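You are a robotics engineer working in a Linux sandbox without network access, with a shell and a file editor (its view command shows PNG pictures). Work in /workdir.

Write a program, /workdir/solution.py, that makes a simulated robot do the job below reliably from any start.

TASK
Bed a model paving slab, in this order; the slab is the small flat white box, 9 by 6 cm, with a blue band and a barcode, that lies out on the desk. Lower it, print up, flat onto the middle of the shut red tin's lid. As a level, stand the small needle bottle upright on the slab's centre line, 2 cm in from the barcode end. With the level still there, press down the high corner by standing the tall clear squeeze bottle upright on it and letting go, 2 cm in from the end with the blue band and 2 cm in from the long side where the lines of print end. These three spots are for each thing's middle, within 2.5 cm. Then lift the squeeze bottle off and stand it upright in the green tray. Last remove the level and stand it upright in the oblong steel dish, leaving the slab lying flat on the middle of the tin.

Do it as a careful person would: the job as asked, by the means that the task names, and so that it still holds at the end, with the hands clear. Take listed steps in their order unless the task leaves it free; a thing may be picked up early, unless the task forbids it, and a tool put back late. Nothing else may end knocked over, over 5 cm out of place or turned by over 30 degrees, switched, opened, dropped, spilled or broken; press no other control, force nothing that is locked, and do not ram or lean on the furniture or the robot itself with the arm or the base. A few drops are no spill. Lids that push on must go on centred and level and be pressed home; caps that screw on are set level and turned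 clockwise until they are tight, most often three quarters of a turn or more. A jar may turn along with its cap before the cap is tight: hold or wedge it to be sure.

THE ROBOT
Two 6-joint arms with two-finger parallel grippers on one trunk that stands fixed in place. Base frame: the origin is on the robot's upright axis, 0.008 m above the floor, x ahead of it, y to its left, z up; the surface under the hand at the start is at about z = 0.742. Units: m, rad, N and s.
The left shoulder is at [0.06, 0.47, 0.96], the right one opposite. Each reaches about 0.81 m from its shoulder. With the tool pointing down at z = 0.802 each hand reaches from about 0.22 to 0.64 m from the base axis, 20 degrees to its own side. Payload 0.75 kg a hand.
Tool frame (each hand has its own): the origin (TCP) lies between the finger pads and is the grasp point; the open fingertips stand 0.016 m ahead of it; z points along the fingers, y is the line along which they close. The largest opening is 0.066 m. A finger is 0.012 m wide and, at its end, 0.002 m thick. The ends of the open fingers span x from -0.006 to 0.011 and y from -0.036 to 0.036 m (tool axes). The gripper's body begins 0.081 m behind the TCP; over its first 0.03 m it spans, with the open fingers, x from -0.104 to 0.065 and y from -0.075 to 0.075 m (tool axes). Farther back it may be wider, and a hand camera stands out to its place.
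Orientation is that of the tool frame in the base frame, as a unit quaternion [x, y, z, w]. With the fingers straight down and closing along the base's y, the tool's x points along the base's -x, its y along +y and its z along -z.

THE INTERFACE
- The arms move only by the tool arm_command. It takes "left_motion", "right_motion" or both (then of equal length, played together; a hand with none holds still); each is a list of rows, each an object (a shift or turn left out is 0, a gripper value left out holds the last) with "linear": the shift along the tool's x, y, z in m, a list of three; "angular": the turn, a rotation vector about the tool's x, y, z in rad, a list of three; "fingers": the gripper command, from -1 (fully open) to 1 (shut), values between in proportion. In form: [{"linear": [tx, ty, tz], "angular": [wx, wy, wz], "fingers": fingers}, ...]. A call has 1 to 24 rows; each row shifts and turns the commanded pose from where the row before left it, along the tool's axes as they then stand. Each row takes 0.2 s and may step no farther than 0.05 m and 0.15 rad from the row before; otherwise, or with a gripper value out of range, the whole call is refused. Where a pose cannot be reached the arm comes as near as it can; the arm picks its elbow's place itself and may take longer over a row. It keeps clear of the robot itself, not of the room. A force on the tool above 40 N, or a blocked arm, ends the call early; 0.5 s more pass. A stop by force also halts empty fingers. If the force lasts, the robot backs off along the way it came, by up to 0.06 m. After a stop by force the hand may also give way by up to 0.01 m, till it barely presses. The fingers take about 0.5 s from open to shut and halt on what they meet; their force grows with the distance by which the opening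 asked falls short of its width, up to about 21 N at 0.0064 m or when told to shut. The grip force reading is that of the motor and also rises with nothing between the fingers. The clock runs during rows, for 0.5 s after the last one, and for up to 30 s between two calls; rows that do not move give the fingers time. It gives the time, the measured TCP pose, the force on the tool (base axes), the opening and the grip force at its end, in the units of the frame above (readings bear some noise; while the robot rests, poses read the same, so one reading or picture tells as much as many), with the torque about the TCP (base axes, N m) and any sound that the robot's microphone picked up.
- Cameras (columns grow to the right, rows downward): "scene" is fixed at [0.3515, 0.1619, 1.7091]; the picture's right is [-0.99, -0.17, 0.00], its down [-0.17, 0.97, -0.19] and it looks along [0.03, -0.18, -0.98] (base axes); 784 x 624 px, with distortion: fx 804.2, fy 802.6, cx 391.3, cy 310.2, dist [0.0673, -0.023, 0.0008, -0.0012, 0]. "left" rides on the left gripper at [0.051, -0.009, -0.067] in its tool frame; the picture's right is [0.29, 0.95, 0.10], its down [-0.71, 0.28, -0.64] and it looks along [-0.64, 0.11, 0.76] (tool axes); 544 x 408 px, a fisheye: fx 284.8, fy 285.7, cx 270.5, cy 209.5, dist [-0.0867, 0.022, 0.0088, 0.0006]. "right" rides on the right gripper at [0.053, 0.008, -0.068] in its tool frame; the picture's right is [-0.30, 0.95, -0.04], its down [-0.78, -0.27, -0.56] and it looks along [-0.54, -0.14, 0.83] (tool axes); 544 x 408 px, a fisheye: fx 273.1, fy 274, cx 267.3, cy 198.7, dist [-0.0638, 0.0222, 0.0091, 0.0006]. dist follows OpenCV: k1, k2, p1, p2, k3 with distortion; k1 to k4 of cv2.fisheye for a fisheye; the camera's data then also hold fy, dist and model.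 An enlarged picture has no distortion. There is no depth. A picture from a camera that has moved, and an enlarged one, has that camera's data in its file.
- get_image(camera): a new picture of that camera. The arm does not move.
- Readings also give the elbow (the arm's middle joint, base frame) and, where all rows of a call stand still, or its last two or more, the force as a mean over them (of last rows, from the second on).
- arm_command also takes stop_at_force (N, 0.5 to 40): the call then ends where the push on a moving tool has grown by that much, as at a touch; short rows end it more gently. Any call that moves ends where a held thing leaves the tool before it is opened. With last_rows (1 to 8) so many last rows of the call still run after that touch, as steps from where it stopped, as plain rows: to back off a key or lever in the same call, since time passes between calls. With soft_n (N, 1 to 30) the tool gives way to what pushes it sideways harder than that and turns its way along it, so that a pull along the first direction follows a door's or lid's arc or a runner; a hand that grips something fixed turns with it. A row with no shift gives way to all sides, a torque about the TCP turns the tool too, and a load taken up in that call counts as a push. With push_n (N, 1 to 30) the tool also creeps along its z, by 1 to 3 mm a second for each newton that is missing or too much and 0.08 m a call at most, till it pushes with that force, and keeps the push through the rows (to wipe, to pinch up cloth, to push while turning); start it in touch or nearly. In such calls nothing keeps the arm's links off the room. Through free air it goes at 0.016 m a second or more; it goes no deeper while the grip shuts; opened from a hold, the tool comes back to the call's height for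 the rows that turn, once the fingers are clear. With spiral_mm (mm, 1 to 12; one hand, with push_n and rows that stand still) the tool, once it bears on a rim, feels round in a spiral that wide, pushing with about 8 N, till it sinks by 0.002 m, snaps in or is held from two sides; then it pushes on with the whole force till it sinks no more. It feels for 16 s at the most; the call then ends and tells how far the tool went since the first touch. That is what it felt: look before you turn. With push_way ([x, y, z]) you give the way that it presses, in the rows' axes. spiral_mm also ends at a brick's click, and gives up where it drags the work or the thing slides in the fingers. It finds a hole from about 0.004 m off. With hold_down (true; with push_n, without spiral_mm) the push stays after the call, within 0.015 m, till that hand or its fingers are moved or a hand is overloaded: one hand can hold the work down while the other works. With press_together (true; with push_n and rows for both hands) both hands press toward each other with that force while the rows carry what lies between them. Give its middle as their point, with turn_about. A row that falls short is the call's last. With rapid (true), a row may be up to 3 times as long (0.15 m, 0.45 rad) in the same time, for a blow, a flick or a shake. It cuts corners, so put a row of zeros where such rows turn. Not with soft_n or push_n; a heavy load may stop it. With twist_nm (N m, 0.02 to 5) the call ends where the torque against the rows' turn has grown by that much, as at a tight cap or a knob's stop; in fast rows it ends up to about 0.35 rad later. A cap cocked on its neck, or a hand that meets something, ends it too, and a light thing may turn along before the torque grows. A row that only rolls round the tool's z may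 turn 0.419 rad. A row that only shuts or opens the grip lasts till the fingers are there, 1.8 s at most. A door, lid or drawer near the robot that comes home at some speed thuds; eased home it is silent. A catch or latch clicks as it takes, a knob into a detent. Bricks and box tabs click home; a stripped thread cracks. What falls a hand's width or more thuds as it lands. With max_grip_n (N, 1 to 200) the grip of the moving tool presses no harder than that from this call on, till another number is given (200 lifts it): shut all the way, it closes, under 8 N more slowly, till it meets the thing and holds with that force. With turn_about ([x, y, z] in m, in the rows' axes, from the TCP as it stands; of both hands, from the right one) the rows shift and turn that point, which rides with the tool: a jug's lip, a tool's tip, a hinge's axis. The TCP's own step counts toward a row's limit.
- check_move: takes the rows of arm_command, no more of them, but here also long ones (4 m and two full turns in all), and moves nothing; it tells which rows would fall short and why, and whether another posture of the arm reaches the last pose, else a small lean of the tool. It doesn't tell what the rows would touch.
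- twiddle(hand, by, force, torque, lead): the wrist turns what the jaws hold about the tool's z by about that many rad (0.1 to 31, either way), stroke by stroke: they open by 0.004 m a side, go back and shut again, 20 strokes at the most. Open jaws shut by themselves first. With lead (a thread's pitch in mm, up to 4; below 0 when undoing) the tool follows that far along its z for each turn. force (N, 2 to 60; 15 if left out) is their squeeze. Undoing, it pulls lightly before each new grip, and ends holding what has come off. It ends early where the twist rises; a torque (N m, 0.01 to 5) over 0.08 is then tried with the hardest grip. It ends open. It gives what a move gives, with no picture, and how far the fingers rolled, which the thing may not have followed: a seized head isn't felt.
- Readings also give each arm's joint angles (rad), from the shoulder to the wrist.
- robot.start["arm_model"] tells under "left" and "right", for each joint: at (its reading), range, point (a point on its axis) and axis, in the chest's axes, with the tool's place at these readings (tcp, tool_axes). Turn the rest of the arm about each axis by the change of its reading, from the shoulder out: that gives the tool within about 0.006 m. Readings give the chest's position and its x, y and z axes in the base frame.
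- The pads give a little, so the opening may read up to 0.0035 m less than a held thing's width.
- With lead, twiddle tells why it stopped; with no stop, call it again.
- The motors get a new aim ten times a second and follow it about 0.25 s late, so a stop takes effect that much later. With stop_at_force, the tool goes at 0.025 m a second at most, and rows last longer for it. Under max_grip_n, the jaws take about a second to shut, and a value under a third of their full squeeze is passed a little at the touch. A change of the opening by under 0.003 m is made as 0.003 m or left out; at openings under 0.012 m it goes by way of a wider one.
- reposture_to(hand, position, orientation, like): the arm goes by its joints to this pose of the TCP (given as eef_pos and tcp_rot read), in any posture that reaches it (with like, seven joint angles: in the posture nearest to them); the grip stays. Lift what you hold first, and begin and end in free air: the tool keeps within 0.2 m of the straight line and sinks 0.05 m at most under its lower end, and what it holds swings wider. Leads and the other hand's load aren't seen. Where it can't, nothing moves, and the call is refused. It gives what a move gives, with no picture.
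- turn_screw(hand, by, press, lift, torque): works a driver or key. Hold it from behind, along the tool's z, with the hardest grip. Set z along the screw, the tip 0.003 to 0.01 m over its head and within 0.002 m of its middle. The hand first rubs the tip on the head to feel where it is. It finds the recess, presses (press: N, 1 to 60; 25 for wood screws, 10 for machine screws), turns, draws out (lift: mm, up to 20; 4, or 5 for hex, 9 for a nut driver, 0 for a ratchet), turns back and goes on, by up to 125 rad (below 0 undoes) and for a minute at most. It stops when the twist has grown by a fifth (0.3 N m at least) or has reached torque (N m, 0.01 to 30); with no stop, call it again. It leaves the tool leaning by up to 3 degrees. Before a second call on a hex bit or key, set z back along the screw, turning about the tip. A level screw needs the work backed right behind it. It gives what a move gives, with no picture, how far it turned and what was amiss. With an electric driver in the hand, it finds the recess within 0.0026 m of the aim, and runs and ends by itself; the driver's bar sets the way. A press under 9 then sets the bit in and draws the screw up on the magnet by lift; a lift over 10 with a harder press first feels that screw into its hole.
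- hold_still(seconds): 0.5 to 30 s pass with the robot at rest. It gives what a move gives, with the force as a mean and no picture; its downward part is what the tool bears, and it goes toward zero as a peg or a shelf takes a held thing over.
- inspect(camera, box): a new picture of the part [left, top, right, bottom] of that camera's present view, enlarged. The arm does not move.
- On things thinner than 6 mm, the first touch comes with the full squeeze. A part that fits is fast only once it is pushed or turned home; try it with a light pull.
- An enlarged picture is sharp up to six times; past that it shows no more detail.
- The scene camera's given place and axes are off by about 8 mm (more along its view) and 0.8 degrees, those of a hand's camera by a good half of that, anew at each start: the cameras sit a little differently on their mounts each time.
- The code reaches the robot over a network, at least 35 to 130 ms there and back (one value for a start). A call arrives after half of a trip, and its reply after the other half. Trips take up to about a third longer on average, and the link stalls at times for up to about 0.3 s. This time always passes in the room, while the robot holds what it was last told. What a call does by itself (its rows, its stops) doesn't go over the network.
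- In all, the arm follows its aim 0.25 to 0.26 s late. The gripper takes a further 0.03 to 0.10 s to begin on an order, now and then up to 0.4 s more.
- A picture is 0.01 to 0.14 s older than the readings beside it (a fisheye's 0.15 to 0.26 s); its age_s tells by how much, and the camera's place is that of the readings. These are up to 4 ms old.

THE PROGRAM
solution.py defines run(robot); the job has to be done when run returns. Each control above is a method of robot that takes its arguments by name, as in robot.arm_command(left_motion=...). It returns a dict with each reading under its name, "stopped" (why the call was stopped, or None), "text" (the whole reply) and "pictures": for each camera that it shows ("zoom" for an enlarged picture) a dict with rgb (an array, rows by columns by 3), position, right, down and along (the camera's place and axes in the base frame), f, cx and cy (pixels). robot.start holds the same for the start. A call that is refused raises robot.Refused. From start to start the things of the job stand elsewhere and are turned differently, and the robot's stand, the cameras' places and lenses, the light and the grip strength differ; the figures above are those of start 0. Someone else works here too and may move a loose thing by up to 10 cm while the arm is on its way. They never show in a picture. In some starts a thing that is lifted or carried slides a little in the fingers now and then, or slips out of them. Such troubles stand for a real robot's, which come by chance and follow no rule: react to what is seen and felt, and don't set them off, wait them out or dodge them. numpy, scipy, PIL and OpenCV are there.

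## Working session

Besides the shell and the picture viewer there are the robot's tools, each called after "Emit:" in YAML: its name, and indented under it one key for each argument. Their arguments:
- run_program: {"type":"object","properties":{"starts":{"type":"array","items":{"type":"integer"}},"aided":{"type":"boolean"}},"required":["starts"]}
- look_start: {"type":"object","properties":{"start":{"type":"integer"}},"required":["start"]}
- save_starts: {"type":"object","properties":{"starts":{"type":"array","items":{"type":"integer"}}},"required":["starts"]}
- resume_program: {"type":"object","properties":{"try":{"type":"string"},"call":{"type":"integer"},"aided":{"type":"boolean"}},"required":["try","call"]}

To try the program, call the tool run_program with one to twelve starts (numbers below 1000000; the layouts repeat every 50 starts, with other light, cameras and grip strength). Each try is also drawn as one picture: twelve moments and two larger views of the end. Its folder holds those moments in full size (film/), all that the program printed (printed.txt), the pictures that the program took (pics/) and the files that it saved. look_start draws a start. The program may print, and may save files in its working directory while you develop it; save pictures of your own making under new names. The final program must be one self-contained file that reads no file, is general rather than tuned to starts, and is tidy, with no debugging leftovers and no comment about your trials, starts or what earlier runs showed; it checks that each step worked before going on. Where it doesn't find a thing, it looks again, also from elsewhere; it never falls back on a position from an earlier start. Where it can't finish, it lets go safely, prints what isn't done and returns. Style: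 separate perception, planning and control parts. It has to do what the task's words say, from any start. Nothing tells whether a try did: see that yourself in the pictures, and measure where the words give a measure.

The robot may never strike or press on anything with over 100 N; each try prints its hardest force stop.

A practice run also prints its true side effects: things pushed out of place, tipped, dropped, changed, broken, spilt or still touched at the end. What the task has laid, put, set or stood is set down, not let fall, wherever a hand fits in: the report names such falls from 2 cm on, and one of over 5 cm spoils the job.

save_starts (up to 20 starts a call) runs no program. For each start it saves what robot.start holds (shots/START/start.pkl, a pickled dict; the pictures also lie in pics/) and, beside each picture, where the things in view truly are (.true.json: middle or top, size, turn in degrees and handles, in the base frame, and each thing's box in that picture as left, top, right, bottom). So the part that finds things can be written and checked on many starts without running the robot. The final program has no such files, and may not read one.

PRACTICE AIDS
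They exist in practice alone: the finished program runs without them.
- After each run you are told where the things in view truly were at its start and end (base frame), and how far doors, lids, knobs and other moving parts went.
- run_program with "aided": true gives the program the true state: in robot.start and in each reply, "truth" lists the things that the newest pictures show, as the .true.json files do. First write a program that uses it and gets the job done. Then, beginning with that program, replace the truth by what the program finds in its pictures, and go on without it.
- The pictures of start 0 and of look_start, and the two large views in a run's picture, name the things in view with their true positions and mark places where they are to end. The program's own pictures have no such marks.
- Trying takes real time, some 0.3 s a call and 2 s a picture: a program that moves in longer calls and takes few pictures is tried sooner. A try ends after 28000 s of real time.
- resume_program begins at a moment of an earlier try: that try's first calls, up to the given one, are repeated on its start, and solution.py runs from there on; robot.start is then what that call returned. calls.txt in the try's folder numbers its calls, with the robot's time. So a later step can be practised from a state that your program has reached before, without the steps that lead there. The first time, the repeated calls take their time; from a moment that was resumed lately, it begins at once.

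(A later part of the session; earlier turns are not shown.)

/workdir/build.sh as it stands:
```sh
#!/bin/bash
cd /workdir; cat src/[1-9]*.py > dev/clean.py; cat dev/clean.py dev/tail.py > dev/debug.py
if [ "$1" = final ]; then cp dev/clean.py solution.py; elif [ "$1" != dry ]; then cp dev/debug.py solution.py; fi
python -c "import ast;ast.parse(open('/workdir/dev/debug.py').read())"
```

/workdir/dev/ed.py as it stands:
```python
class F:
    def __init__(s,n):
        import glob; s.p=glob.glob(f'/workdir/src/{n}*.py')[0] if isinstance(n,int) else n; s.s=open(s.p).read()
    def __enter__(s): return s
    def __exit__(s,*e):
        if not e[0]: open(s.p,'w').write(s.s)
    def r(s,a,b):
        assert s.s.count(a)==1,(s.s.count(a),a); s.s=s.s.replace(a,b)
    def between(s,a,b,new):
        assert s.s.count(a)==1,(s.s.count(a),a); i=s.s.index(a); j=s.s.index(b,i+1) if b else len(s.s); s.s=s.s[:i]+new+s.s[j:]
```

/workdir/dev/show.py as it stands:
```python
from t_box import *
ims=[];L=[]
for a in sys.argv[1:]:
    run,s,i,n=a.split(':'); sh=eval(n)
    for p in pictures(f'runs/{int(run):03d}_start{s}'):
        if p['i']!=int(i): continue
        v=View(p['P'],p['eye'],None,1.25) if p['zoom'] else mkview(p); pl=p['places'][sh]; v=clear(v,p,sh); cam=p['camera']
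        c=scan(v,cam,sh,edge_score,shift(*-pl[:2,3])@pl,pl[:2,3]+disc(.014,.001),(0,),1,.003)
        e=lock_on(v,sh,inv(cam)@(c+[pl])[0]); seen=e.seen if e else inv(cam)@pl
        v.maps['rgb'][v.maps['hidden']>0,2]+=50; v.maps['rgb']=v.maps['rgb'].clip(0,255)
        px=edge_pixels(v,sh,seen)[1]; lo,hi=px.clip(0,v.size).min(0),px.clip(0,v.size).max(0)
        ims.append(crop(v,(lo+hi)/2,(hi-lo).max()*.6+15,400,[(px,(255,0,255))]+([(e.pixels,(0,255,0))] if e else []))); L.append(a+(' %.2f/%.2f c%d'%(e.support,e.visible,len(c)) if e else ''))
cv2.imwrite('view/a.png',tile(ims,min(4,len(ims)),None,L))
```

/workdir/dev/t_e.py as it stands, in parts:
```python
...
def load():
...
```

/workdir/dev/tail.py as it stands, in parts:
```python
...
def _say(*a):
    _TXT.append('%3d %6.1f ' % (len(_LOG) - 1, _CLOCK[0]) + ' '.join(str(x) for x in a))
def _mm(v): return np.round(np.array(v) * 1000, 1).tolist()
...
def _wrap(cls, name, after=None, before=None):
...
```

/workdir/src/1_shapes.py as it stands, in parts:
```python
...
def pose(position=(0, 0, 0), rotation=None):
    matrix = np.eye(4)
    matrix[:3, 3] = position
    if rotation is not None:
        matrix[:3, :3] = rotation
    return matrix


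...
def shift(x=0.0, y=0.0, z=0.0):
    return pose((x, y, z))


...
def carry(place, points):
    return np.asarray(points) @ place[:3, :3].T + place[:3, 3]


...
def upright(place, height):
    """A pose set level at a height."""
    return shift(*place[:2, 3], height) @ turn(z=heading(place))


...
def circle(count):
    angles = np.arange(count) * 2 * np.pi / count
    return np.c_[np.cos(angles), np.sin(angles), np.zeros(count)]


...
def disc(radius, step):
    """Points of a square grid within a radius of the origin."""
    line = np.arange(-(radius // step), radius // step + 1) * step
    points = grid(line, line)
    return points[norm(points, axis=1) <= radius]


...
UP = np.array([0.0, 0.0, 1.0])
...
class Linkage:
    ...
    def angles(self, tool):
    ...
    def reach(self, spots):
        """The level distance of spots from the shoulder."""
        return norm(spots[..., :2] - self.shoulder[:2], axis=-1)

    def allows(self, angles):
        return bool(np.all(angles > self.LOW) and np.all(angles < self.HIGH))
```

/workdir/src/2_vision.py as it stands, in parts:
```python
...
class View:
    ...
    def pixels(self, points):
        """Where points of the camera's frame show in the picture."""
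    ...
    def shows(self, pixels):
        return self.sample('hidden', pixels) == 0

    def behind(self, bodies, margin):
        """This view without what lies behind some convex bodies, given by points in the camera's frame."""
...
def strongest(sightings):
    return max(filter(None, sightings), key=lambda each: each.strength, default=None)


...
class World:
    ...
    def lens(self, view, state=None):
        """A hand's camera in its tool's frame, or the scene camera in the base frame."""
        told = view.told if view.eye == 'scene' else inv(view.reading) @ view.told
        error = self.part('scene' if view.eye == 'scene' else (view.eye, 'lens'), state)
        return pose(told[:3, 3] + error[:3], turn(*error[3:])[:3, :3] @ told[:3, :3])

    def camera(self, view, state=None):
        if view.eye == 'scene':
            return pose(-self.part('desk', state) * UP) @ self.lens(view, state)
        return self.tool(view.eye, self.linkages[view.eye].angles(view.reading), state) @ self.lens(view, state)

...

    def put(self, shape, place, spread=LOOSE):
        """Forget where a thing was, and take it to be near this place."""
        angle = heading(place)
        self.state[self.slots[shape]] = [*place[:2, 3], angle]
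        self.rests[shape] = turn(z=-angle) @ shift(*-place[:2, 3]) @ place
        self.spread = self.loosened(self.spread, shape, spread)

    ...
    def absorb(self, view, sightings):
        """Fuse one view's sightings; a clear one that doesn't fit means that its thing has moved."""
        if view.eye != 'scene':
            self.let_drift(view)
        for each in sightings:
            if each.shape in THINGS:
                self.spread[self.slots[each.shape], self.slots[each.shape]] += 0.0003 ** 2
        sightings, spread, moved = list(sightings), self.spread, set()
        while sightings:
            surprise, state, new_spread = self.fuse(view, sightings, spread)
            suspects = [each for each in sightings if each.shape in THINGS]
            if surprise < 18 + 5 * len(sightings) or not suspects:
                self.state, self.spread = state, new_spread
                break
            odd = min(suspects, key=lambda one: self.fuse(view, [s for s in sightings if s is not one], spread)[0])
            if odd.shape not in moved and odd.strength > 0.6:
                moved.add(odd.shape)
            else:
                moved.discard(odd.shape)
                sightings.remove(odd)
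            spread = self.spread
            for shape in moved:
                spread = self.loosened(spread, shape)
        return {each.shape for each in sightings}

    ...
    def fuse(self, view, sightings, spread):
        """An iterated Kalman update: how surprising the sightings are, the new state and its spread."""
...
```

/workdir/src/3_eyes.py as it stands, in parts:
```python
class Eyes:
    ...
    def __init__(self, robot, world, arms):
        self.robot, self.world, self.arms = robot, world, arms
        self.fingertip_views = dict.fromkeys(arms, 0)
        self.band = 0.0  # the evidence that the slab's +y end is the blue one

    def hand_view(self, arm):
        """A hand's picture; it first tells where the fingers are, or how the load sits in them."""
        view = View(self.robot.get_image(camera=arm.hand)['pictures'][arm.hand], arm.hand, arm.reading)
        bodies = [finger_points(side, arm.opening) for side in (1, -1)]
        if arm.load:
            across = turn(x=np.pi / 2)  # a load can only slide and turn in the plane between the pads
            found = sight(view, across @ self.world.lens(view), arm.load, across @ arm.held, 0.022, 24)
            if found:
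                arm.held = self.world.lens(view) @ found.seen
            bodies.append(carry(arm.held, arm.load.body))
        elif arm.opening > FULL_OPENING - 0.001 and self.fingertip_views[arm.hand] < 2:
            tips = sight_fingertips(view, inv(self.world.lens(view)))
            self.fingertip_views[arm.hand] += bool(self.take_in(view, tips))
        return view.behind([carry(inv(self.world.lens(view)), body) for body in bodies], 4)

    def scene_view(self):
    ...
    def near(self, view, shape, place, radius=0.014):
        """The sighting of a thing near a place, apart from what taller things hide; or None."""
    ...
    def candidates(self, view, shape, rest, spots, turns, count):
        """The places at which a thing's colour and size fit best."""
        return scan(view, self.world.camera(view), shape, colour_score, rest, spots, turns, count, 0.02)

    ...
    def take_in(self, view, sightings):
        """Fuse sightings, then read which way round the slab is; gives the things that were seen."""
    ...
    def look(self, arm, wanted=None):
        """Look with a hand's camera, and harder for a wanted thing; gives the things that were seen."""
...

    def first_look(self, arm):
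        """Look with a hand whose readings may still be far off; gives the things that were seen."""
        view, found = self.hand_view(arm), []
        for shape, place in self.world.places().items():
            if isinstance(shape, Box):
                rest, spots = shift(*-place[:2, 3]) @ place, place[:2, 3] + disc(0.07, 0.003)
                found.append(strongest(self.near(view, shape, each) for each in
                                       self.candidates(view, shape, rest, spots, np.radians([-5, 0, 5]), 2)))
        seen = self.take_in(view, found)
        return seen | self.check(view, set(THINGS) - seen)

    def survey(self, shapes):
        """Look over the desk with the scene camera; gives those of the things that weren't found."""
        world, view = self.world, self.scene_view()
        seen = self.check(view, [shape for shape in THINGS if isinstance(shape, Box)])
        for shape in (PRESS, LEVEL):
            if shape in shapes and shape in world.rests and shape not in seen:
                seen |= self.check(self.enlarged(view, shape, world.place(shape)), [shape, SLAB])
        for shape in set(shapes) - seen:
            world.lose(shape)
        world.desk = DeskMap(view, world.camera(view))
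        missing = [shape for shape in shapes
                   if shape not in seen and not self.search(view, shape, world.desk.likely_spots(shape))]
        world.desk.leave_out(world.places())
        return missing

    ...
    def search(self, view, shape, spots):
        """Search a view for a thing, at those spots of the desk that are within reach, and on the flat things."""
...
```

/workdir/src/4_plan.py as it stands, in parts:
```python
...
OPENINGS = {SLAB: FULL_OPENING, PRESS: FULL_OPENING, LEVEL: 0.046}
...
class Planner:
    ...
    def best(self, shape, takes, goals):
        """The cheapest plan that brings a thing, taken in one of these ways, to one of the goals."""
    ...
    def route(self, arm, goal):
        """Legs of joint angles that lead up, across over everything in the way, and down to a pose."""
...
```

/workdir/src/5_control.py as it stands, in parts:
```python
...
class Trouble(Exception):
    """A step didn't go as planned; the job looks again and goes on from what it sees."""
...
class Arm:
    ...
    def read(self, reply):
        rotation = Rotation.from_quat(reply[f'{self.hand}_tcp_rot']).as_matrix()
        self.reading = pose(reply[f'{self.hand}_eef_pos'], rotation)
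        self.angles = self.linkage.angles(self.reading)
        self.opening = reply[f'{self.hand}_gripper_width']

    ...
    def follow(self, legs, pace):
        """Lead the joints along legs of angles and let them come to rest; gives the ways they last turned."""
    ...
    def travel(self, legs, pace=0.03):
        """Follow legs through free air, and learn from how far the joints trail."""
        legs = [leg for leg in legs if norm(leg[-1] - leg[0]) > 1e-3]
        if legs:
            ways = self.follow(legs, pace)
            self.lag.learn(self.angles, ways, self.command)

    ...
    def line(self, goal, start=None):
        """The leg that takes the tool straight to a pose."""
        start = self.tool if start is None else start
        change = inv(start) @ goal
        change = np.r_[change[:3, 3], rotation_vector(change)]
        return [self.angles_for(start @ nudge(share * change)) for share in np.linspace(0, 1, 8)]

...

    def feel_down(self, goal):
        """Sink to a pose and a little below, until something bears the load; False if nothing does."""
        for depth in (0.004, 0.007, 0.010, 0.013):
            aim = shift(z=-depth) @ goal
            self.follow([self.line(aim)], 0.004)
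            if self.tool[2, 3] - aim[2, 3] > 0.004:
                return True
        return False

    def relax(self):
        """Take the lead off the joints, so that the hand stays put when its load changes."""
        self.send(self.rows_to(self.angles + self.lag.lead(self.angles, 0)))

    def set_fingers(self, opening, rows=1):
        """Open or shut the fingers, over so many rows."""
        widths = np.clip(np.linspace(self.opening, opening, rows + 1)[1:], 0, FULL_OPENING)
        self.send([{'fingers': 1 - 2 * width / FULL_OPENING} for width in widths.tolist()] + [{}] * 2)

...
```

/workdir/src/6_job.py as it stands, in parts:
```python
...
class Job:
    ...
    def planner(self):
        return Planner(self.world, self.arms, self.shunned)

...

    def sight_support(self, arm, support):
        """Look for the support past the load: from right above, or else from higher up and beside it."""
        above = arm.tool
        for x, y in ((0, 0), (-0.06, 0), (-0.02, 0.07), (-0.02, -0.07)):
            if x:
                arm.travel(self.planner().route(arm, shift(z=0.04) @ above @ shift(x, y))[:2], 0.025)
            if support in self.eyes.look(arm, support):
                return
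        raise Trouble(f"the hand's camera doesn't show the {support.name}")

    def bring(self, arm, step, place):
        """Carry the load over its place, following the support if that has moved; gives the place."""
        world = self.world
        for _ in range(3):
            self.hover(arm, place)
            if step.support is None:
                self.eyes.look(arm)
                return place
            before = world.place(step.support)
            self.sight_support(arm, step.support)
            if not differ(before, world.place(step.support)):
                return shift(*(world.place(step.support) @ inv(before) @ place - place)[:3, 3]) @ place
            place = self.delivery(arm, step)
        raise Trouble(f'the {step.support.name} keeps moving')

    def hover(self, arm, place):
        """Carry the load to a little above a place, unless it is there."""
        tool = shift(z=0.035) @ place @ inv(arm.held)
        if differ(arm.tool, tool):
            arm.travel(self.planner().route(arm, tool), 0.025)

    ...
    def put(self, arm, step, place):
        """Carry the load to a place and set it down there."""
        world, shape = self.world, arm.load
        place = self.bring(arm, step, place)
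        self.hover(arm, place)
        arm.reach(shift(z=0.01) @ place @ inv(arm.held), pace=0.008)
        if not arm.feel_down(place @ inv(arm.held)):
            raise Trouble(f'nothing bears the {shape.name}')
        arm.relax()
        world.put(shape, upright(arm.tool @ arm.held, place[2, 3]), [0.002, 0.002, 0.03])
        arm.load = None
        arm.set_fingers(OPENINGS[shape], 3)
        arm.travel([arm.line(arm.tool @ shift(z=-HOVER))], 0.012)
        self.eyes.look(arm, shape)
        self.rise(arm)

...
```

```bash
cd /workdir; for s in 7 8 10; do echo == $s; dev/tr 12 $s 0 999 | grep -E "TRUE boxed|PLAN|PUT|PICK" | cut -c1-110| sed -E 's/(PUT|PICK).*/\1/' | tr '\n' ';' | sed 's/TRUE boxed charge port/sl/g'; echo; done; echo; dev/tr 12 2 0 75 '  go\| go ' | tail -32; echo; dev/tr 12 37 0 999 | grep -B16 -A3 TROUBLE
```

```text
== 7
9 PLAN slab right cost 4.5 ('lean 0',[0.0,-3.5,19.0],'from',[474.6,-136.9,0.0],'to',[320.0,0.0,0.0]);18 PLAN slab right cost 7.7 ('lean 30',[-0.0,13.5,21.1],'from',[475.7,-148.8,0.0],'to',[436.3,81.9,38.0]);18 PICK;30 sl [0.484,-0.141,0.781] yaw 94.0 tilt 0;30 PUT;31 sl [0.485,-0.028,0.835] yaw 101.0 tilt 2;32 sl [0.439,0.08,0.833] yaw 110.0 tilt 5;34 sl [0.437,0.078,0.802] yaw 110.0 tilt 1;36 sl [0.439,0.08,0.806] yaw 110.0 tilt 1;37 sl [0.437,0.08,0.794] yaw 110.0 tilt 1;39 sl [0.439,0.08,0.795] yaw 109.0 tilt 1;48 PLAN needle bottle right cost 5.3 ('lean 40',[-0.1,0.0,30.3],'from',[447.0,-261.1,0.0],'to',[460.6,92.3,54.;48 PICK;60 PUT;75 PLAN squeeze bottle left cost 0.0 ('lean 0',[3.0,-1.8,48.0],'from',[401.5,208.5,0.0],'to',[411.2,85.4,54.0];83 PLAN squeeze bottle left cost 0.1 ('lean 0',[3.0,-1.8,48.0],'from',[401.7,208.4,0.0],'to',[411.3,85.4,54.0];83 PICK;96 PUT;112 PLAN squeeze bottle left cost 0.6 ('lean 10',[2.4,-1.4,48.5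],'from',[412.0,82.9,54.0],'to',[598.3,240.0,1.;112 PICK;124 PUT;140 PLAN needle bottle right cost 5.4 ('lean 40',[-0.1,0.0,30.3],'from',[461.2,92.4,54.0],'to',[384.9,-180.0,1;140 PICK;152 PUT;
== 8
9 PLAN slab right cost 1.9 ('lean 10',[0.0,-1.4,20.2],'from',[357.3,-116.4,0.0],'to',[377.9,22.5,38.0]);17 PLAN slab right cost 1.5 ('lean 10',[0.0,-1.4,20.2],'from',[354.4,-119.7,0.0],'to',[374.9,19.2,38.0]);17 PICK;28 sl [0.363,-0.124,0.758] yaw 92.0 tilt 0;29 sl [0.363,-0.124,0.782] yaw 92.0 tilt 0;29 PUT;30 sl [0.386,0.015,0.833] yaw 92.0 tilt 0;32 sl [0.383,0.016,0.808] yaw 92.0 tilt 0;33 sl [0.385,0.016,0.796] yaw 92.0 tilt 0;35 sl [0.385,0.019,0.8] yaw 92.0 tilt 0;36 sl [0.385,0.019,0.796] yaw 92.0 tilt 0;43 PLAN needle bottle right cost 1.9 ('lean 10',[0.7,-2.7,29.5],'from',[424.0,-264.2,0.0],'to',[402.3,23.0,54.;43 PICK;55 PUT;71 PLAN squeeze bottle left cost 0.0 ('lean 0',[3.0,-1.8,48.0],'from',[442.4,240.5,0.0],'to',[352.3,31.8,54.0];79 PLAN squeeze bottle left cost 0.1 ('lean 0',[3.0,-1.8,48.0],'from',[444.0,239.6,0.0],'to',[353.7,31.3,54.0];79 PICK;92 PUT;107 PLAN squeeze bottle left cost 2.7 ('lean 20',[1.7,-1.0,49.0],'from',[352.8,31.0,54.0],'to',[597.5,155.3,1.;107 PICK;119 PUT;136 PLAN needle bottle right cost 1.9 ('lean 20',[0.5,-1.9,30.0],'from',[407.3,21.6,54.0],'to',[348.0,-213.2,1;136 PICK;148 PUT;
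== 10
9 PLAN slab left cost 3.3 ('lean 20',[-0.0,1.0,20.9],'from',[388.2,-48.3,0.0],'to',[371.1,85.3,38.0]);17 PLAN slab left cost 2.8 ('lean 20',[-0.0,1.0,20.9],'from',[383.4,-45.6,0.0],'to',[366.8,87.9,38.0]);17 PICK;30 sl [0.381,-0.053,0.752] yaw 88.0 tilt 0;32 sl [0.381,-0.051,0.752] yaw 87.0 tilt 0;33 sl [0.381,-0.05,0.772] yaw 87.0 tilt 1;33 PUT;34 sl [0.386,-0.022,0.826] yaw 87.0 tilt 1;35 sl [0.369,0.086,0.825] yaw 87.0 tilt 1;37 sl [0.368,0.084,0.8] yaw 88.0 tilt 1;38 sl [0.367,0.084,0.79] yaw 88.0 tilt 0;47 PLAN needle bottle right cost 4.5 ('lean 30',[0.9,-0.5,30.2],'from',[496.4,-208.9,0.0],'to',[390.7,84.8,54.;55 PLAN needle bottle right cost 4.3 ('lean 30',[0.9,-0.5,30.2],'from',[496.5,-208.4,0.0],'to',[390.6,85.5,54.;55 PICK;67 PUT;83 PLAN squeeze bottle left cost 0.0 ('lean 0',[3.4,-0.9,48.0],'from',[451.5,309.0,0.0],'to',[341.0,97.5,54.0];83 PICK;96 PUT;112 PLAN squeeze bottle left cost 0.3 ('lean 10',[2.7,-0.7,48.5],'from',[341.1,96.1,54.0],'to',[600.9,280.1,1.;112 PICK;124 PUT;141 PLAN needle bottle right cost 3.0 ('lean 30',[0.7,-0.7,30.2],'from',[393.0,85.9,54.0],'to',[404.4,-152.1,1;141 PICK;153 PUT;

42 reach miss [-1.7,-0.6,-0.9] [5.5,-2.5,-0.9] at [400.7,198.7,31.6]
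43 TRUE boxed charge port [0.401,0.197,0.759] yaw 78.0 tilt 0
45 fingers (0.066,3) 0.0655 [399.4,198.0,20.8]
47 see left red 0.95/0.26 gre 0.98/0.76 ste 0.97/0.41 sla 0.99/0.82 S=8
51 see scene red 1.00/1.00 gre 1.00/1.00 ste 1.00/1.00 sla 0.87/1.00 S=3
52 see scene squ 0.90/1.00 sla 1.00/0.38 S=0
53 see scene nee 0.84/1.00 S=-0
53 survey missing [] desk 0.7515 red[0,4] gre[-2,4] ste[1,2] squ[-2,4] nee[1,3] sla[0,2]
53 TAKE red[0,4] gre[-2,4] ste[1,2] squ[-2,4] nee[1,3] sla[0,2]
53 PLAN slab left cost 3.1 ('lean 10',[0.0,5.5,19.0],'from',[400.6,198.5,0.0],'to',[496.8,70.6,38.0])
53 PICK red[0,4] gre[-2,4] ste[1,2] squ[-2,4] nee[1,3] sla[0,2]
56 see left red 1.00/0.28 sla 0.97/0.80 S=5
57 fingers (0.066,) 0.0655 [377.0,203.7,128.5]
58 reach miss [1.3,-1.1,-0.4] [3.0,3.4,2.0] at [386.5,202.5,78.7]
59 see left sla 0.97/0.82 S=1
60 reach miss [-0.3,-1.0,-0.5] [3.0,-3.4,-1.6] at [391.5,201.3,41.1]
61 see left sla 0.99/0.81 S=1
64 fingers (0,) 0.0585 [396.0,199.5,19.7]
65 TRUE boxed charge port [0.401,0.196,0.782] yaw 79.0 tilt 0
65 PUT red[0,4] gre[-2,3] ste[1,2] squ[-2,4] nee[1,3]
66 TRUE boxed charge port [0.497,0.067,0.834] yaw 79.0 tilt 0
67 held ([-1.0,0.5,0.0],[0.2,0.2,0.1])
68 TRUE boxed charge port [0.44,0.079,0.862] yaw 79.0 tilt 0
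69 held ([0.3,-0.0,0.4],[-0.1,-0.1,0.1])
69 see left ste 0.96/0.72 S=1
70 TRUE boxed charge port [0.464,0.002,0.868] yaw 79.0 tilt 3
71 held ([-0.8,-0.2,2.9],[0.2,-0.1,-0.5])
72 TRUE boxed charge port [0.493,0.14,0.866] yaw 79.0 tilt 0
73 held ([0.0,0.4,0.7],[-0.1,0.3,0.2])
73 see left red 1.00/0.24 gre 0.86/0.29 ste 0.83/0.30 S=19
74 TRUE boxed charge port [0.499,0.066,0.835] yaw 78.0 tilt 0
75 TRUE boxed charge port [0.499,0.066,0.809] yaw 78.0 tilt 0

151 fingers (0,) 0.0191 [377.0,-23.7,86.8]
152 TRUE needle cap [0.381,-0.032,0.887] yaw 159.0 tilt 0
152 go r err [-1.5,0.8,-0.8] q [4,0,2,-3,-2,-5] z 111.0
152 PUT red[-6,1] gre[-6,1] ste[-6,2] sla[-4,0] squ[-6,0]
153 TRUE needle cap [0.298,-0.231,0.844] yaw 113.0 tilt 0
153 go r err [-0.9,-0.9,-0.5] q [3,0,2,-6,1,4] z 68.3
154 held ([0.6,0.2,-1.2],[-0.3,-0.4,-1.0])
154 see right ste 0.94/0.64 S=2
155 TRUE needle cap [0.298,-0.228,0.818] yaw 113.0 tilt 0
155 go r err [-1.8,0.3,0.4] q [3,-3,4,3,0,-8] z 42.9
155 reach miss [1.2,1.4,-0.4] [-1.8,0.7,-8.8] at [297.5,-221.4,42.9]
156 TRUE needle cap [0.299,-0.228,0.81] yaw 117.0 tilt 0
156 go r err [0.1,0.8,2.2] q [2,-7,2,-2,0,3] z 30.7
157 go r err [0.7,1.5,3.4] q [0,-9,-1,4,2,-12] z 29.0
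158 go r err [0.3,1.3,3.1] q [2,-11,4,0,-4,-4] z 25.6
159 go r err [1.1,1.4,3.7] q [0,-12,3,0,-5,0] z 23.2
159 TROUBLE nothing bears the needle bottle
159 FREE_HANDS red[-6,1] gre[-6,1] ste[-6,2] sla[-4,0] squ[-6,0]
160 fingers (0,) 0.0191 [300.4,-220.3,23.2]
160 PUT red[-6,1] gre[-6,1] ste[-6,2] sla[-4,0] squ[-6,0]
```

```bash
cd /workdir; export OMP_NUM_THREADS=1; dev/tr 12 37 160 170 | grep -v PUT; echo; dev/tr 12 7 9 48 ' go \|fingers\|reach'; python dev/show.py 12:2:67:TIN 12:2:69:TIN 12:2:71:TIN 12:2:73:TIN
```

```text
160 fingers (0,) 0.0191 [300.4,-220.3,23.2]
161 TRUE needle cap [0.425,-0.181,0.853] yaw 118.0 tilt 1
161 go r err [-1.5,0.5,-0.4] q [3,-2,5,-2,-3,-3] z 66.2
162 held ([1.4,-0.4,-11.8],[-0.0,0.2,-1.4])
162 see right red 0.94/0.24 sla 0.92/0.25 S=15
163 TRUE needle cap [0.425,-0.18,0.816] yaw 117.0 tilt 1
163 go r err [-0.9,-0.1,0.4] q [3,-2,3,-5,1,3] z 30.1
163 reach miss [0.8,0.5,-0.4] [3.8,1.3,-2.9] at [426.2,-174.0,30.1]
164 TRUE needle cap [0.426,-0.18,0.809] yaw 117.0 tilt 0
164 go r err [1.0,1.3,6.1] q [2,-13,0,-2,5,0] z 21.9
166 fingers (0.046,3) 0.0459 [428.2,-172.4,21.9]
167 go r err [-3.5,0.9,-0.8] q [6,-5,12,1,-6,-1] z 131.0
168 see right red 0.93/0.55 sla 0.94/0.78 nee 0.72/1.00 S=1
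169 go r err [-1.7,2.5,-1.2] q [6,1,2,1,-4,-4] z 238.8
170 fingers (0.066,) 0.066 [422.3,-168.9,238.9]

9 see scene nee 0.93/1.00 S=0
9 ADOPT needle bottle [439.0,-259.9,0.0] yaw 94
9 survey missing [] desk 0.7516 red[-8,3] sla[-7,4] ste[-1,7] squ[-9,4] nee[-7,4]
9 TAKE red[-8,3] sla[-7,4] ste[-1,7] squ[-9,4] nee[-7,4]
9 PLAN slab right cost 4.5 ('lean 0',[0.0,-3.5,19.0],'from',[474.6,-136.9,0.0],'to',[320.0,0.0,0.0])
9 CALIBRATE red[-8,3] sla[-7,4] ste[-1,7] squ[-9,4] nee[-7,4]
11 see right tip 0.96/1.00 tip 1.00/1.00 S=2
11 see right red! 0.83/0.84 sla 0.94/1.00 ste 1.00/1.00 S=9
13 see right tip 1.00/1.00 tip 0.88/1.00 S=1
13 see right sla 0.74/1.00 ste 1.00/1.00 S=11
13 see right red 0.72/1.00 S=7
15 see scene gre 1.00/1.00 sla 0.98/1.00 ste! 0.96/1.00 S=4
16 see scene squ 0.91/1.00 S=0
17 see scene sla 0.97/0.39 nee 0.94/1.00 S=0
18 see scene red 0.92/1.00 S=-0
18 ADOPT red tin [436.3,81.9,0.0] yaw 99
18 survey missing [] desk 0.7547 sla[-6,-8] ste[-6,-9] squ[-10,-7] nee[-5,-8] red[-9,-8]
18 TAKE sla[-6,-8] ste[-6,-9] squ[-10,-7] nee[-5,-8] red[-9,-8]
18 PLAN slab right cost 7.7 ('lean 30',[-0.0,13.5,21.1],'from',[475.7,-148.8,0.0],'to',[436.3,81.9,38.0])
18 PICK sla[-6,-8] ste[-6,-9] squ[-10,-7] nee[-5,-8] red[-9,-8]
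21 see right sla 0.95/1.00 ste! 0.98/0.70 red? 0.81/0.42 S=16
24 see right sla 0.95/1.00 ste 1.00/0.54 nee 0.85/0.98 S=26
26 see right sla 0.95/1.00 ste 0.96/0.33 nee 0.75/0.88 S=5
30 TRUE boxed charge port [0.484,-0.141,0.781] yaw 94.0 tilt 0
30 PUT ste[0,3] squ[-3,4] nee[0,2] red[-3,3]
31 TRUE boxed charge port [0.485,-0.028,0.835] yaw 101.0 tilt 2
32 TRUE boxed charge port [0.439,0.08,0.833] yaw 110.0 tilt 5
33 held ([-0.8,0.1,3.2],[-0.2,4.7,0.1])
33 see right squ 0.90/0.74 red 1.00/0.24 S=11
34 TRUE boxed charge port [0.437,0.078,0.802] yaw 110.0 tilt 1
36 TRUE boxed charge port [0.439,0.08,0.806] yaw 110.0 tilt 1
37 TRUE boxed charge port [0.437,0.08,0.794] yaw 110.0 tilt 1
39 TRUE boxed charge port [0.439,0.08,0.795] yaw 109.0 tilt 1
42 see right gre 0.90/0.63 ste 1.00/0.25 red 0.98/0.76 sla 1.00/1.00 S=4
46 see scene gre 1.00/1.00 ste 0.99/1.00 red 1.00/0.99 sla 0.93/1.00 S=3
47 see scene squ 0.93/1.00 sla 1.00/0.24 S=0
48 see scene nee 0.95/1.00 S=1
48 survey missing [] desk 0.7466 gre[-2,5] ste[1,3] squ[-2,4] nee[1,3] red[-2,3] sla[-2,4]
48 TAKE gre[-2,5] ste[1,3] squ[-2,4] nee[1,3] red[-2,3] sla[-2,4]
48 PLAN needle bottle right cost 5.3 ('lean 40',[-0.1,0.0,30.3],'from',[447.0,-261.1,0.0],'to',[460.6,92.3,54.0])
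48 PICK gre[-2,5] ste[1,3] squ[-2,4] nee[1,3] red[-2,3] sla[-2,4]
```

View /workdir/view/a.png

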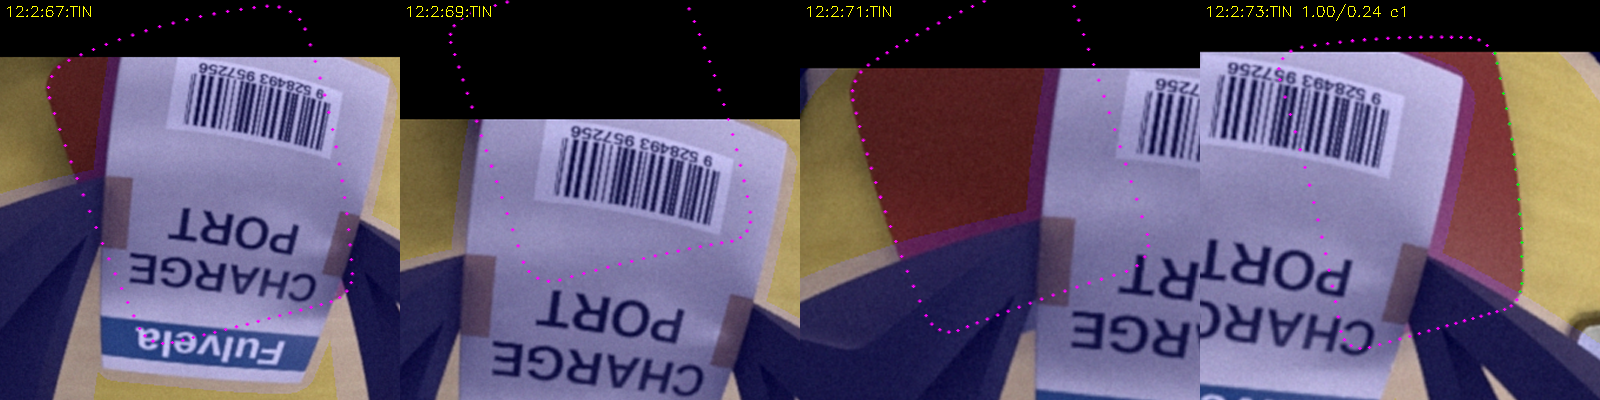

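```bash
cd /workdir; export OMP_NUM_THREADS=1; python dev/show.py 12:7:11:TIN 12:7:11:SLAB 12:7:13:SLAB 12:7:13:TIN; cat > dev/t_feel.py <<'E'
import sys,re,glob
for d in sorted(sum([glob.glob(f'runs/{r}_*') for r in sys.argv[1:]],[])):
    L=open(d+'/trace.txt').read().splitlines(); out=[]; name=''; st=0
    for l in L:
        if ' PLAN ' in l: name=l.split('PLAN ')[1][:3]
        if ' PUT ' in l: st=1
        elif st and 'reach miss' in l: st=2; cur=[]; at=eval(l.split('at ')[1])
        elif st==2 and ' go ' in l:
            m=re.search(r'go (\w) err (\[.*?\]) q (\[.*?\])',l); cur.append('%.1f/%d'%(eval(m[2])[2],-eval(m[3])[1])); h=m[1]
        elif st==2 and ('fingers' in l or 'TROUBLE' in l):
            r=((at[0]-60)**2+(at[1]-(470 if h=='l' else -470))**2)**.5; out.append('%s r%.0f %s'%(name,r/10,' '.join(cur))); st=0
    print(d[5:],' | '.join(out))
E
python dev/t_feel.py 010 011 012
```

```text
010_start0 sla r64 4.5/4 | nee r67 4.4/8 | squ r47 2.6/4 4.9/7 | squ r61 6.7/12 | nee r45 3.6/10 6.0/10
010_start1 sla r56 3.2/6 6.3/8 | sla r52 4.1/8 | nee r56 4.2/7 | nee r53 4.9/7 | squ r49 2.9/5 5.4/9 | squ r62 6.2/11 | nee r56 4.0/8 | nee r44 5.4/11
010_start13 
010_start2 sla r59 6.5/7
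010_start37 sla r53 4.0/5 6.0/10 | nee r55 4.1/6 | squ r55 5.3/8 | squ r61 3.5/3 6.1/6
010_start4 sla r58 4.9/1 | nee r60 5.9/9 | squ r51 4.3/8
010_start5 sla r61 4.9/3
010_start6 sla r62 4.7/4 | nee r65 4.7/6 | squ r51 4.4/9 | squ r56 7.5/12 | nee r42 4.0/7
011_start13 sla r41 3.8/10 6.0/15
011_start2 
011_start37 sla r53 3.6/8 6.7/6
011_start4 sla r58 4.0/11 | nee r59 3.0/6 6.2/7 | squ r52 4.8/2
011_start5 sla r61 3.7/8 6.9/11 | nee r70 6.2/8 | squ r60 6.2/9 | squ r62 7.1/8 | nee r43 5.2/11
011_start7 
011_start8 
011_start9 
012_start10 sla r49 4.1/10 | nee r65 5.3/6 | squ r47 3.9/8 6.5/13 | squ r57 6.6/4 | nee r47 5.9/12
012_start13 sla r41 3.0/8 5.0/13 | nee r44 5.2/9 | squ r39 3.7/12 6.1/16 | squ r66 5.0/9 | nee r49 5.6/10
012_start2 sla r44 4.4/12 | sla r59 4.3/5 | nee r51 7.1/10 | nee r62 5.3/5 | squ r57 4.9/5 | squ r62 5.4/6 | nee r68 5.9/9
012_start37 sla r52 3.0/3 5.6/7 | nee r54 3.9/3 5.9/4 | squ r56 2.5/0 3.3/3 6.1/7 | squ r61 6.1/12 | nee r34 2.2/7 3.4/9 3.1/11 3.7/12 | nee r47 6.1/13 | nee r34 4.2/13
012_start4 sla r57 4.6/11 | nee r60 5.3/3 | squ r52 5.1/9 | squ r67 5.5/11 | nee r40 4.9/11
012_start7 sla r66 2.6/7 5.8/8 | nee r69 4.4/9 | squ r52 3.9/2 5.6/7 | squ r59 5.6/9 | nee r44 4.6/14
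012_start8 sla r58 3.5/1 6.5/4 | nee r60 5.5/6 | squ r53 4.7/11 | squ r63 5.5/3 | nee r39 5.0/12
012_start9 sla r61 3.3/9 6.8/2 | nee r63 5.2/11 | squ r50 4.4/10 | squ r55 6.5/11 | nee r43 4.3/12
```

View /workdir/view/a.png

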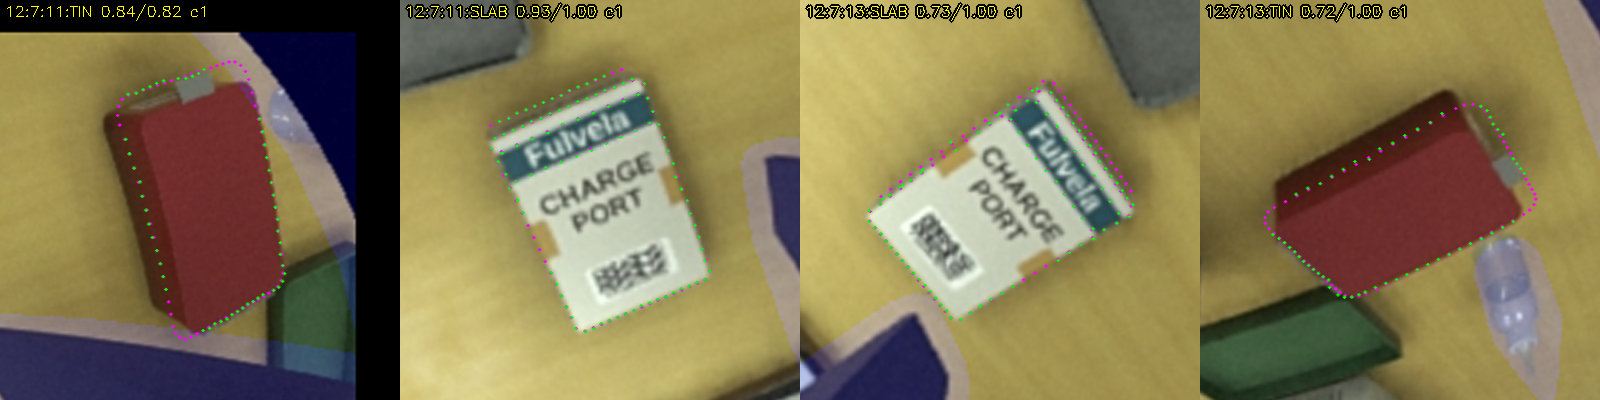

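```bash
cd /workdir; export OMP_NUM_THREADS=1; cat > dev/t_sup.py <<'E'
import sys,re,glob,collections,numpy as np
D=collections.defaultdict(list)
for d in sorted(sum([glob.glob(f'runs/{r}_*') for r in sys.argv[1:]],[])):
    for l in open(d+'/trace.txt'):
        if ' see ' in l:
            for n,f,s,v in re.findall(r'(\w{3})([?!]?) (\d\.\d\d)/(\d\.\d\d)',l):
                D[n,'scene' in l].append(float(s))
                if f: print(d[5:8]+':'+d.split('start')[1]+':'+l.split()[0],l.split()[3][0],n+f,s,v,end=' | ')
print()
for k,v in sorted(D.items()): print(k,len(v),np.percentile(v,[0,2,10,50]).round(2))
E
python dev/t_sup.py 012
```

```text
012:10:20 l gre? 0.74 0.30 | 012:2:11 l gre? 1.00 0.22 | 012:37:54 r ste? 0.95 0.29 | 012:4:49 r ste? 0.77 0.29 | 012:4:73 l gre? 0.88 0.53 | 012:4:73 l gre? 1.00 0.55 | 012:7:11 r red! 0.83 0.84 | 012:7:15 s ste! 0.96 1.00 | 012:7:21 r ste! 0.98 0.70 | 012:7:21 r red? 0.81 0.42 | 012:8:11 r ste! 1.00 1.00 | 012:9:11 r ste! 1.00 1.00 | 012:9:113 l ste? 0.90 0.26 | 
('gre', False) 155 [0.73 0.8  0.88 0.96]
('gre', True) 66 [0.91 0.93 0.99 1.  ]
('nee', False) 93 [0.58 0.62 0.69 0.78]
('nee', True) 66 [0.68 0.69 0.7  0.8 ]
('red', False) 159 [0.72 0.81 0.9  0.98]
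('red', True) 66 [0.83 0.9  0.93 0.99]
('sla', False) 164 [0.71 0.75 0.9  0.96]
('sla', True) 112 [0.73 0.79 0.84 0.96]
('squ', False) 65 [0.7  0.7  0.76 0.87]
('squ', True) 66 [0.82 0.83 0.9  0.96]
('ste', False) 149 [0.77 0.86 0.95 1.  ]
('ste', True) 66 [0.86 0.91 0.97 1.  ]
('tip', False) 60 [0.84 0.85 0.92 1.  ]
```

```bash
cd /workdir; export OMP_NUM_THREADS=1; dev/tr 12 8 11 13 ' go \|tip'; dev/tr 12 9 11 13 ' go \|tip'; dev/tr 12 4 73 75 ' go \|tip'; python dev/show.py 12:8:11:TIN 12:8:11:DISH 12:9:11:TIN 12:9:11:DISH
```

```text
11 see right red 0.98/0.61 sla 0.90/0.92 ste! 1.00/1.00 S=2
13 see right red 0.97/1.00 gre 0.86/0.46 sla 0.94/1.00 ste 1.00/1.00 S=1
11 see right red 0.94/0.92 sla 0.75/1.00 ste! 1.00/1.00 S=3
13 see right red 0.95/1.00 gre 0.95/0.58 sla 0.93/1.00 ste 1.00/1.00 S=7
73 see left red 0.98/0.86 gre? 0.88/0.53 ste 0.99/1.00 sla 0.87/0.89 S=4
73 see left gre? 1.00/0.55 S=0
75 see left red 1.00/0.78 gre 0.90/0.67 ste 1.00/0.88 sla 0.99/0.92 S=33
```

View /workdir/view/a.png

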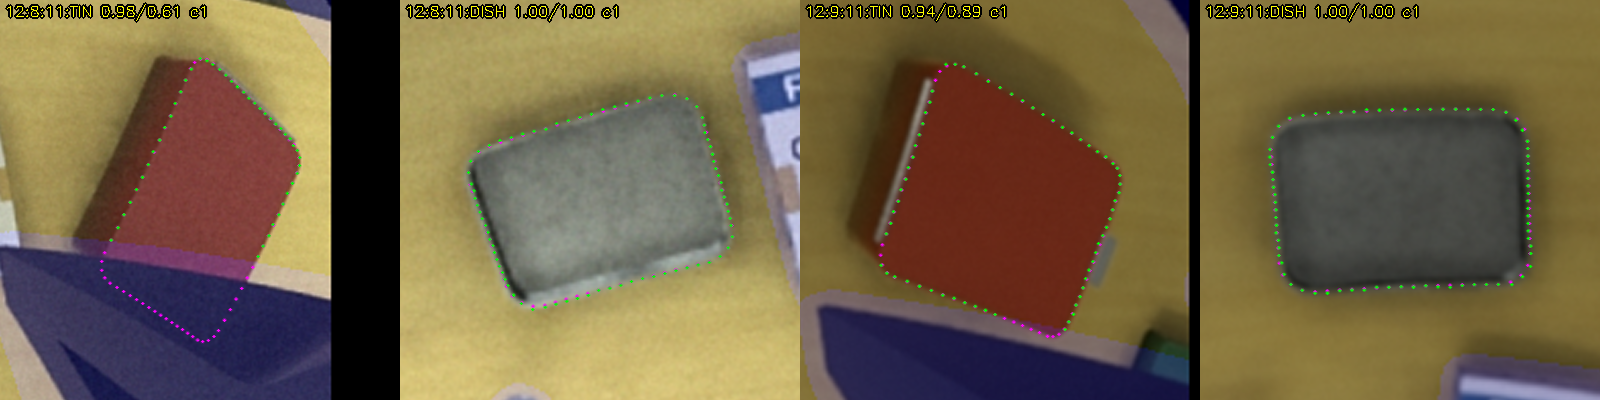

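```bash
cd /workdir; PYTHONPATH=dev python - <<'E'
from ed import F
with F(2) as f:
    f.r('''            odd = min(suspects, key=lambda one: self.fuse(view, [s for s in sightings if s is not one], spread)[0])
            if odd.shape not in moved and odd.strength > 0.6:
''','''            odd = min(suspects, key=lambda one: self.fuse(view, [s for s in sightings if s is not one], spread)[0])
            if odd.shape not in moved and odd.visible > 0.65 and odd.support > 1.25 * odd.shape.sure:
''')
with F(3) as f:
    f.between('''    def first_look(self, arm):''','''    def survey(''','''    def first_look(self, arm):
        """Look with a hand whose readings may still be far off, near things first; gives those that were seen."""
        world, view, seen = self.world, self.hand_view(arm), set()
        boxes = [shape for shape in world.rests if isinstance(shape, Box)]
        for shape in sorted(boxes, key=lambda box: norm((world.place(box) - world.camera(view))[:3, 3])):
            place = world.place(shape)
            rest, spots = shift(*-place[:2, 3]) @ place, place[:2, 3] + disc(0.03 if seen else 0.07, 0.003)
            found = strongest(self.near(view, shape, each) for each in
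                              self.candidates(view, shape, rest, spots, np.radians([-5, 0, 5]), 2))
            if found and found.visible > 0.5 and found.support > 0.85:
                seen |= self.take_in(view, [found])
        return seen

    def would_show(self, arm, shape, tool):
        """The share of a thing that a hand's camera would show past its fingers and load, from a pose."""
        view = self.last_views[arm.hand]
        seen = inv(tool @ self.world.lens(view)) @ self.world.place(shape)
        return view.shows(view.pixels(carry(seen, shape.body))).mean()

''')
    f.r('''        return view.behind([carry(inv(self.world.lens(view)), body) for body in bodies], 4)
''','''        self.last_views[arm.hand] = view.behind([carry(inv(self.world.lens(view)), body) for body in bodies], 4)
        return self.last_views[arm.hand]
''')
    f.r('''        self.fingertip_views = dict.fromkeys(arms, 0)
''','''        self.last_views, self.fingertip_views = {}, dict.fromkeys(arms, 0)
''')
with F(5) as f:
    f.between('''    def feel_down(''','''    def relax(''','''    def feel_down(self, goal):
        """Sink to a pose and a little below, until the joints trail because something bears the load."""
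        for depth in (0.004, 0.007, 0.010, 0.013):
            aim = shift(z=-depth) @ goal
            self.follow([self.line(aim)], 0.004)
            if self.tool[2, 3] - aim[2, 3] > min(0.004, 0.008 * self.linkage.reach(goal[:3, 3])):
                break
        self.relax()

''')
with F(6) as f:
    f.between('''    def sight_support(''','''    def bring(''','''    def sight_support(self, arm, support):
        """Look for the support past the load: from right above, or else from where it shows best."""
        if support in self.eyes.look(arm, support):
            return
        vantages = [pose(0.09 * side + 0.025 * UP) @ arm.tool for side in circle(8)]
        vantages = [tool for tool in vantages if arm.linkage.allows(self.world.angles(arm.hand, tool))]
        for tool in sorted(vantages, key=lambda each: -self.eyes.would_show(arm, support, each))[:3]:
            arm.travel(self.planner().route(arm, tool)[:2], 0.025)
            if support in self.eyes.look(arm, support):
                return
        raise Trouble(f"the hand's camera doesn't show the {support.name}")

''')
    f.between('''    def put(self''','''        arm.load = None
        arm.set_fingers(OPENINGS''','''    def lower(self, arm, place):
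        """Lower the load onto a place until it is seen to rest there, level."""
        for _ in range(3):
            arm.reach(shift(z=0.01) @ place @ inv(arm.held), pace=0.008)
            arm.feel_down(place @ inv(arm.held))
            self.eyes.look(arm)
            off = inv(place) @ arm.tool @ arm.held
            if np.abs(off[:3, 3]).max() < 0.008 and off[2, 2] > np.cos(0.1):
                return
        raise Trouble(f"the {arm.load.name} doesn't come to rest")

    def put(self, arm, step, place):
        """Carry the load to a place, set it down there and let go."""
        world, shape = self.world, arm.load
        place = self.bring(arm, step, place)
        self.hover(arm, place)
        self.lower(arm, place)
        world.put(shape, upright(arm.tool @ arm.held, place[2, 3]), [0.002, 0.002, 0.03])
''')
E
cat >> dev/tail.py <<'E'
_wrap(Job, 'lower', lambda r, j, a, p: _say('  lowered off', _mm((inv(p) @ a.tool @ a.held)[:3, 3]), 'tilt %.1f' % np.degrees(np.arccos(min(1, (inv(p) @ a.tool @ a.held)[2, 2])))))
E
./build.sh
```

```text
(no output)
```

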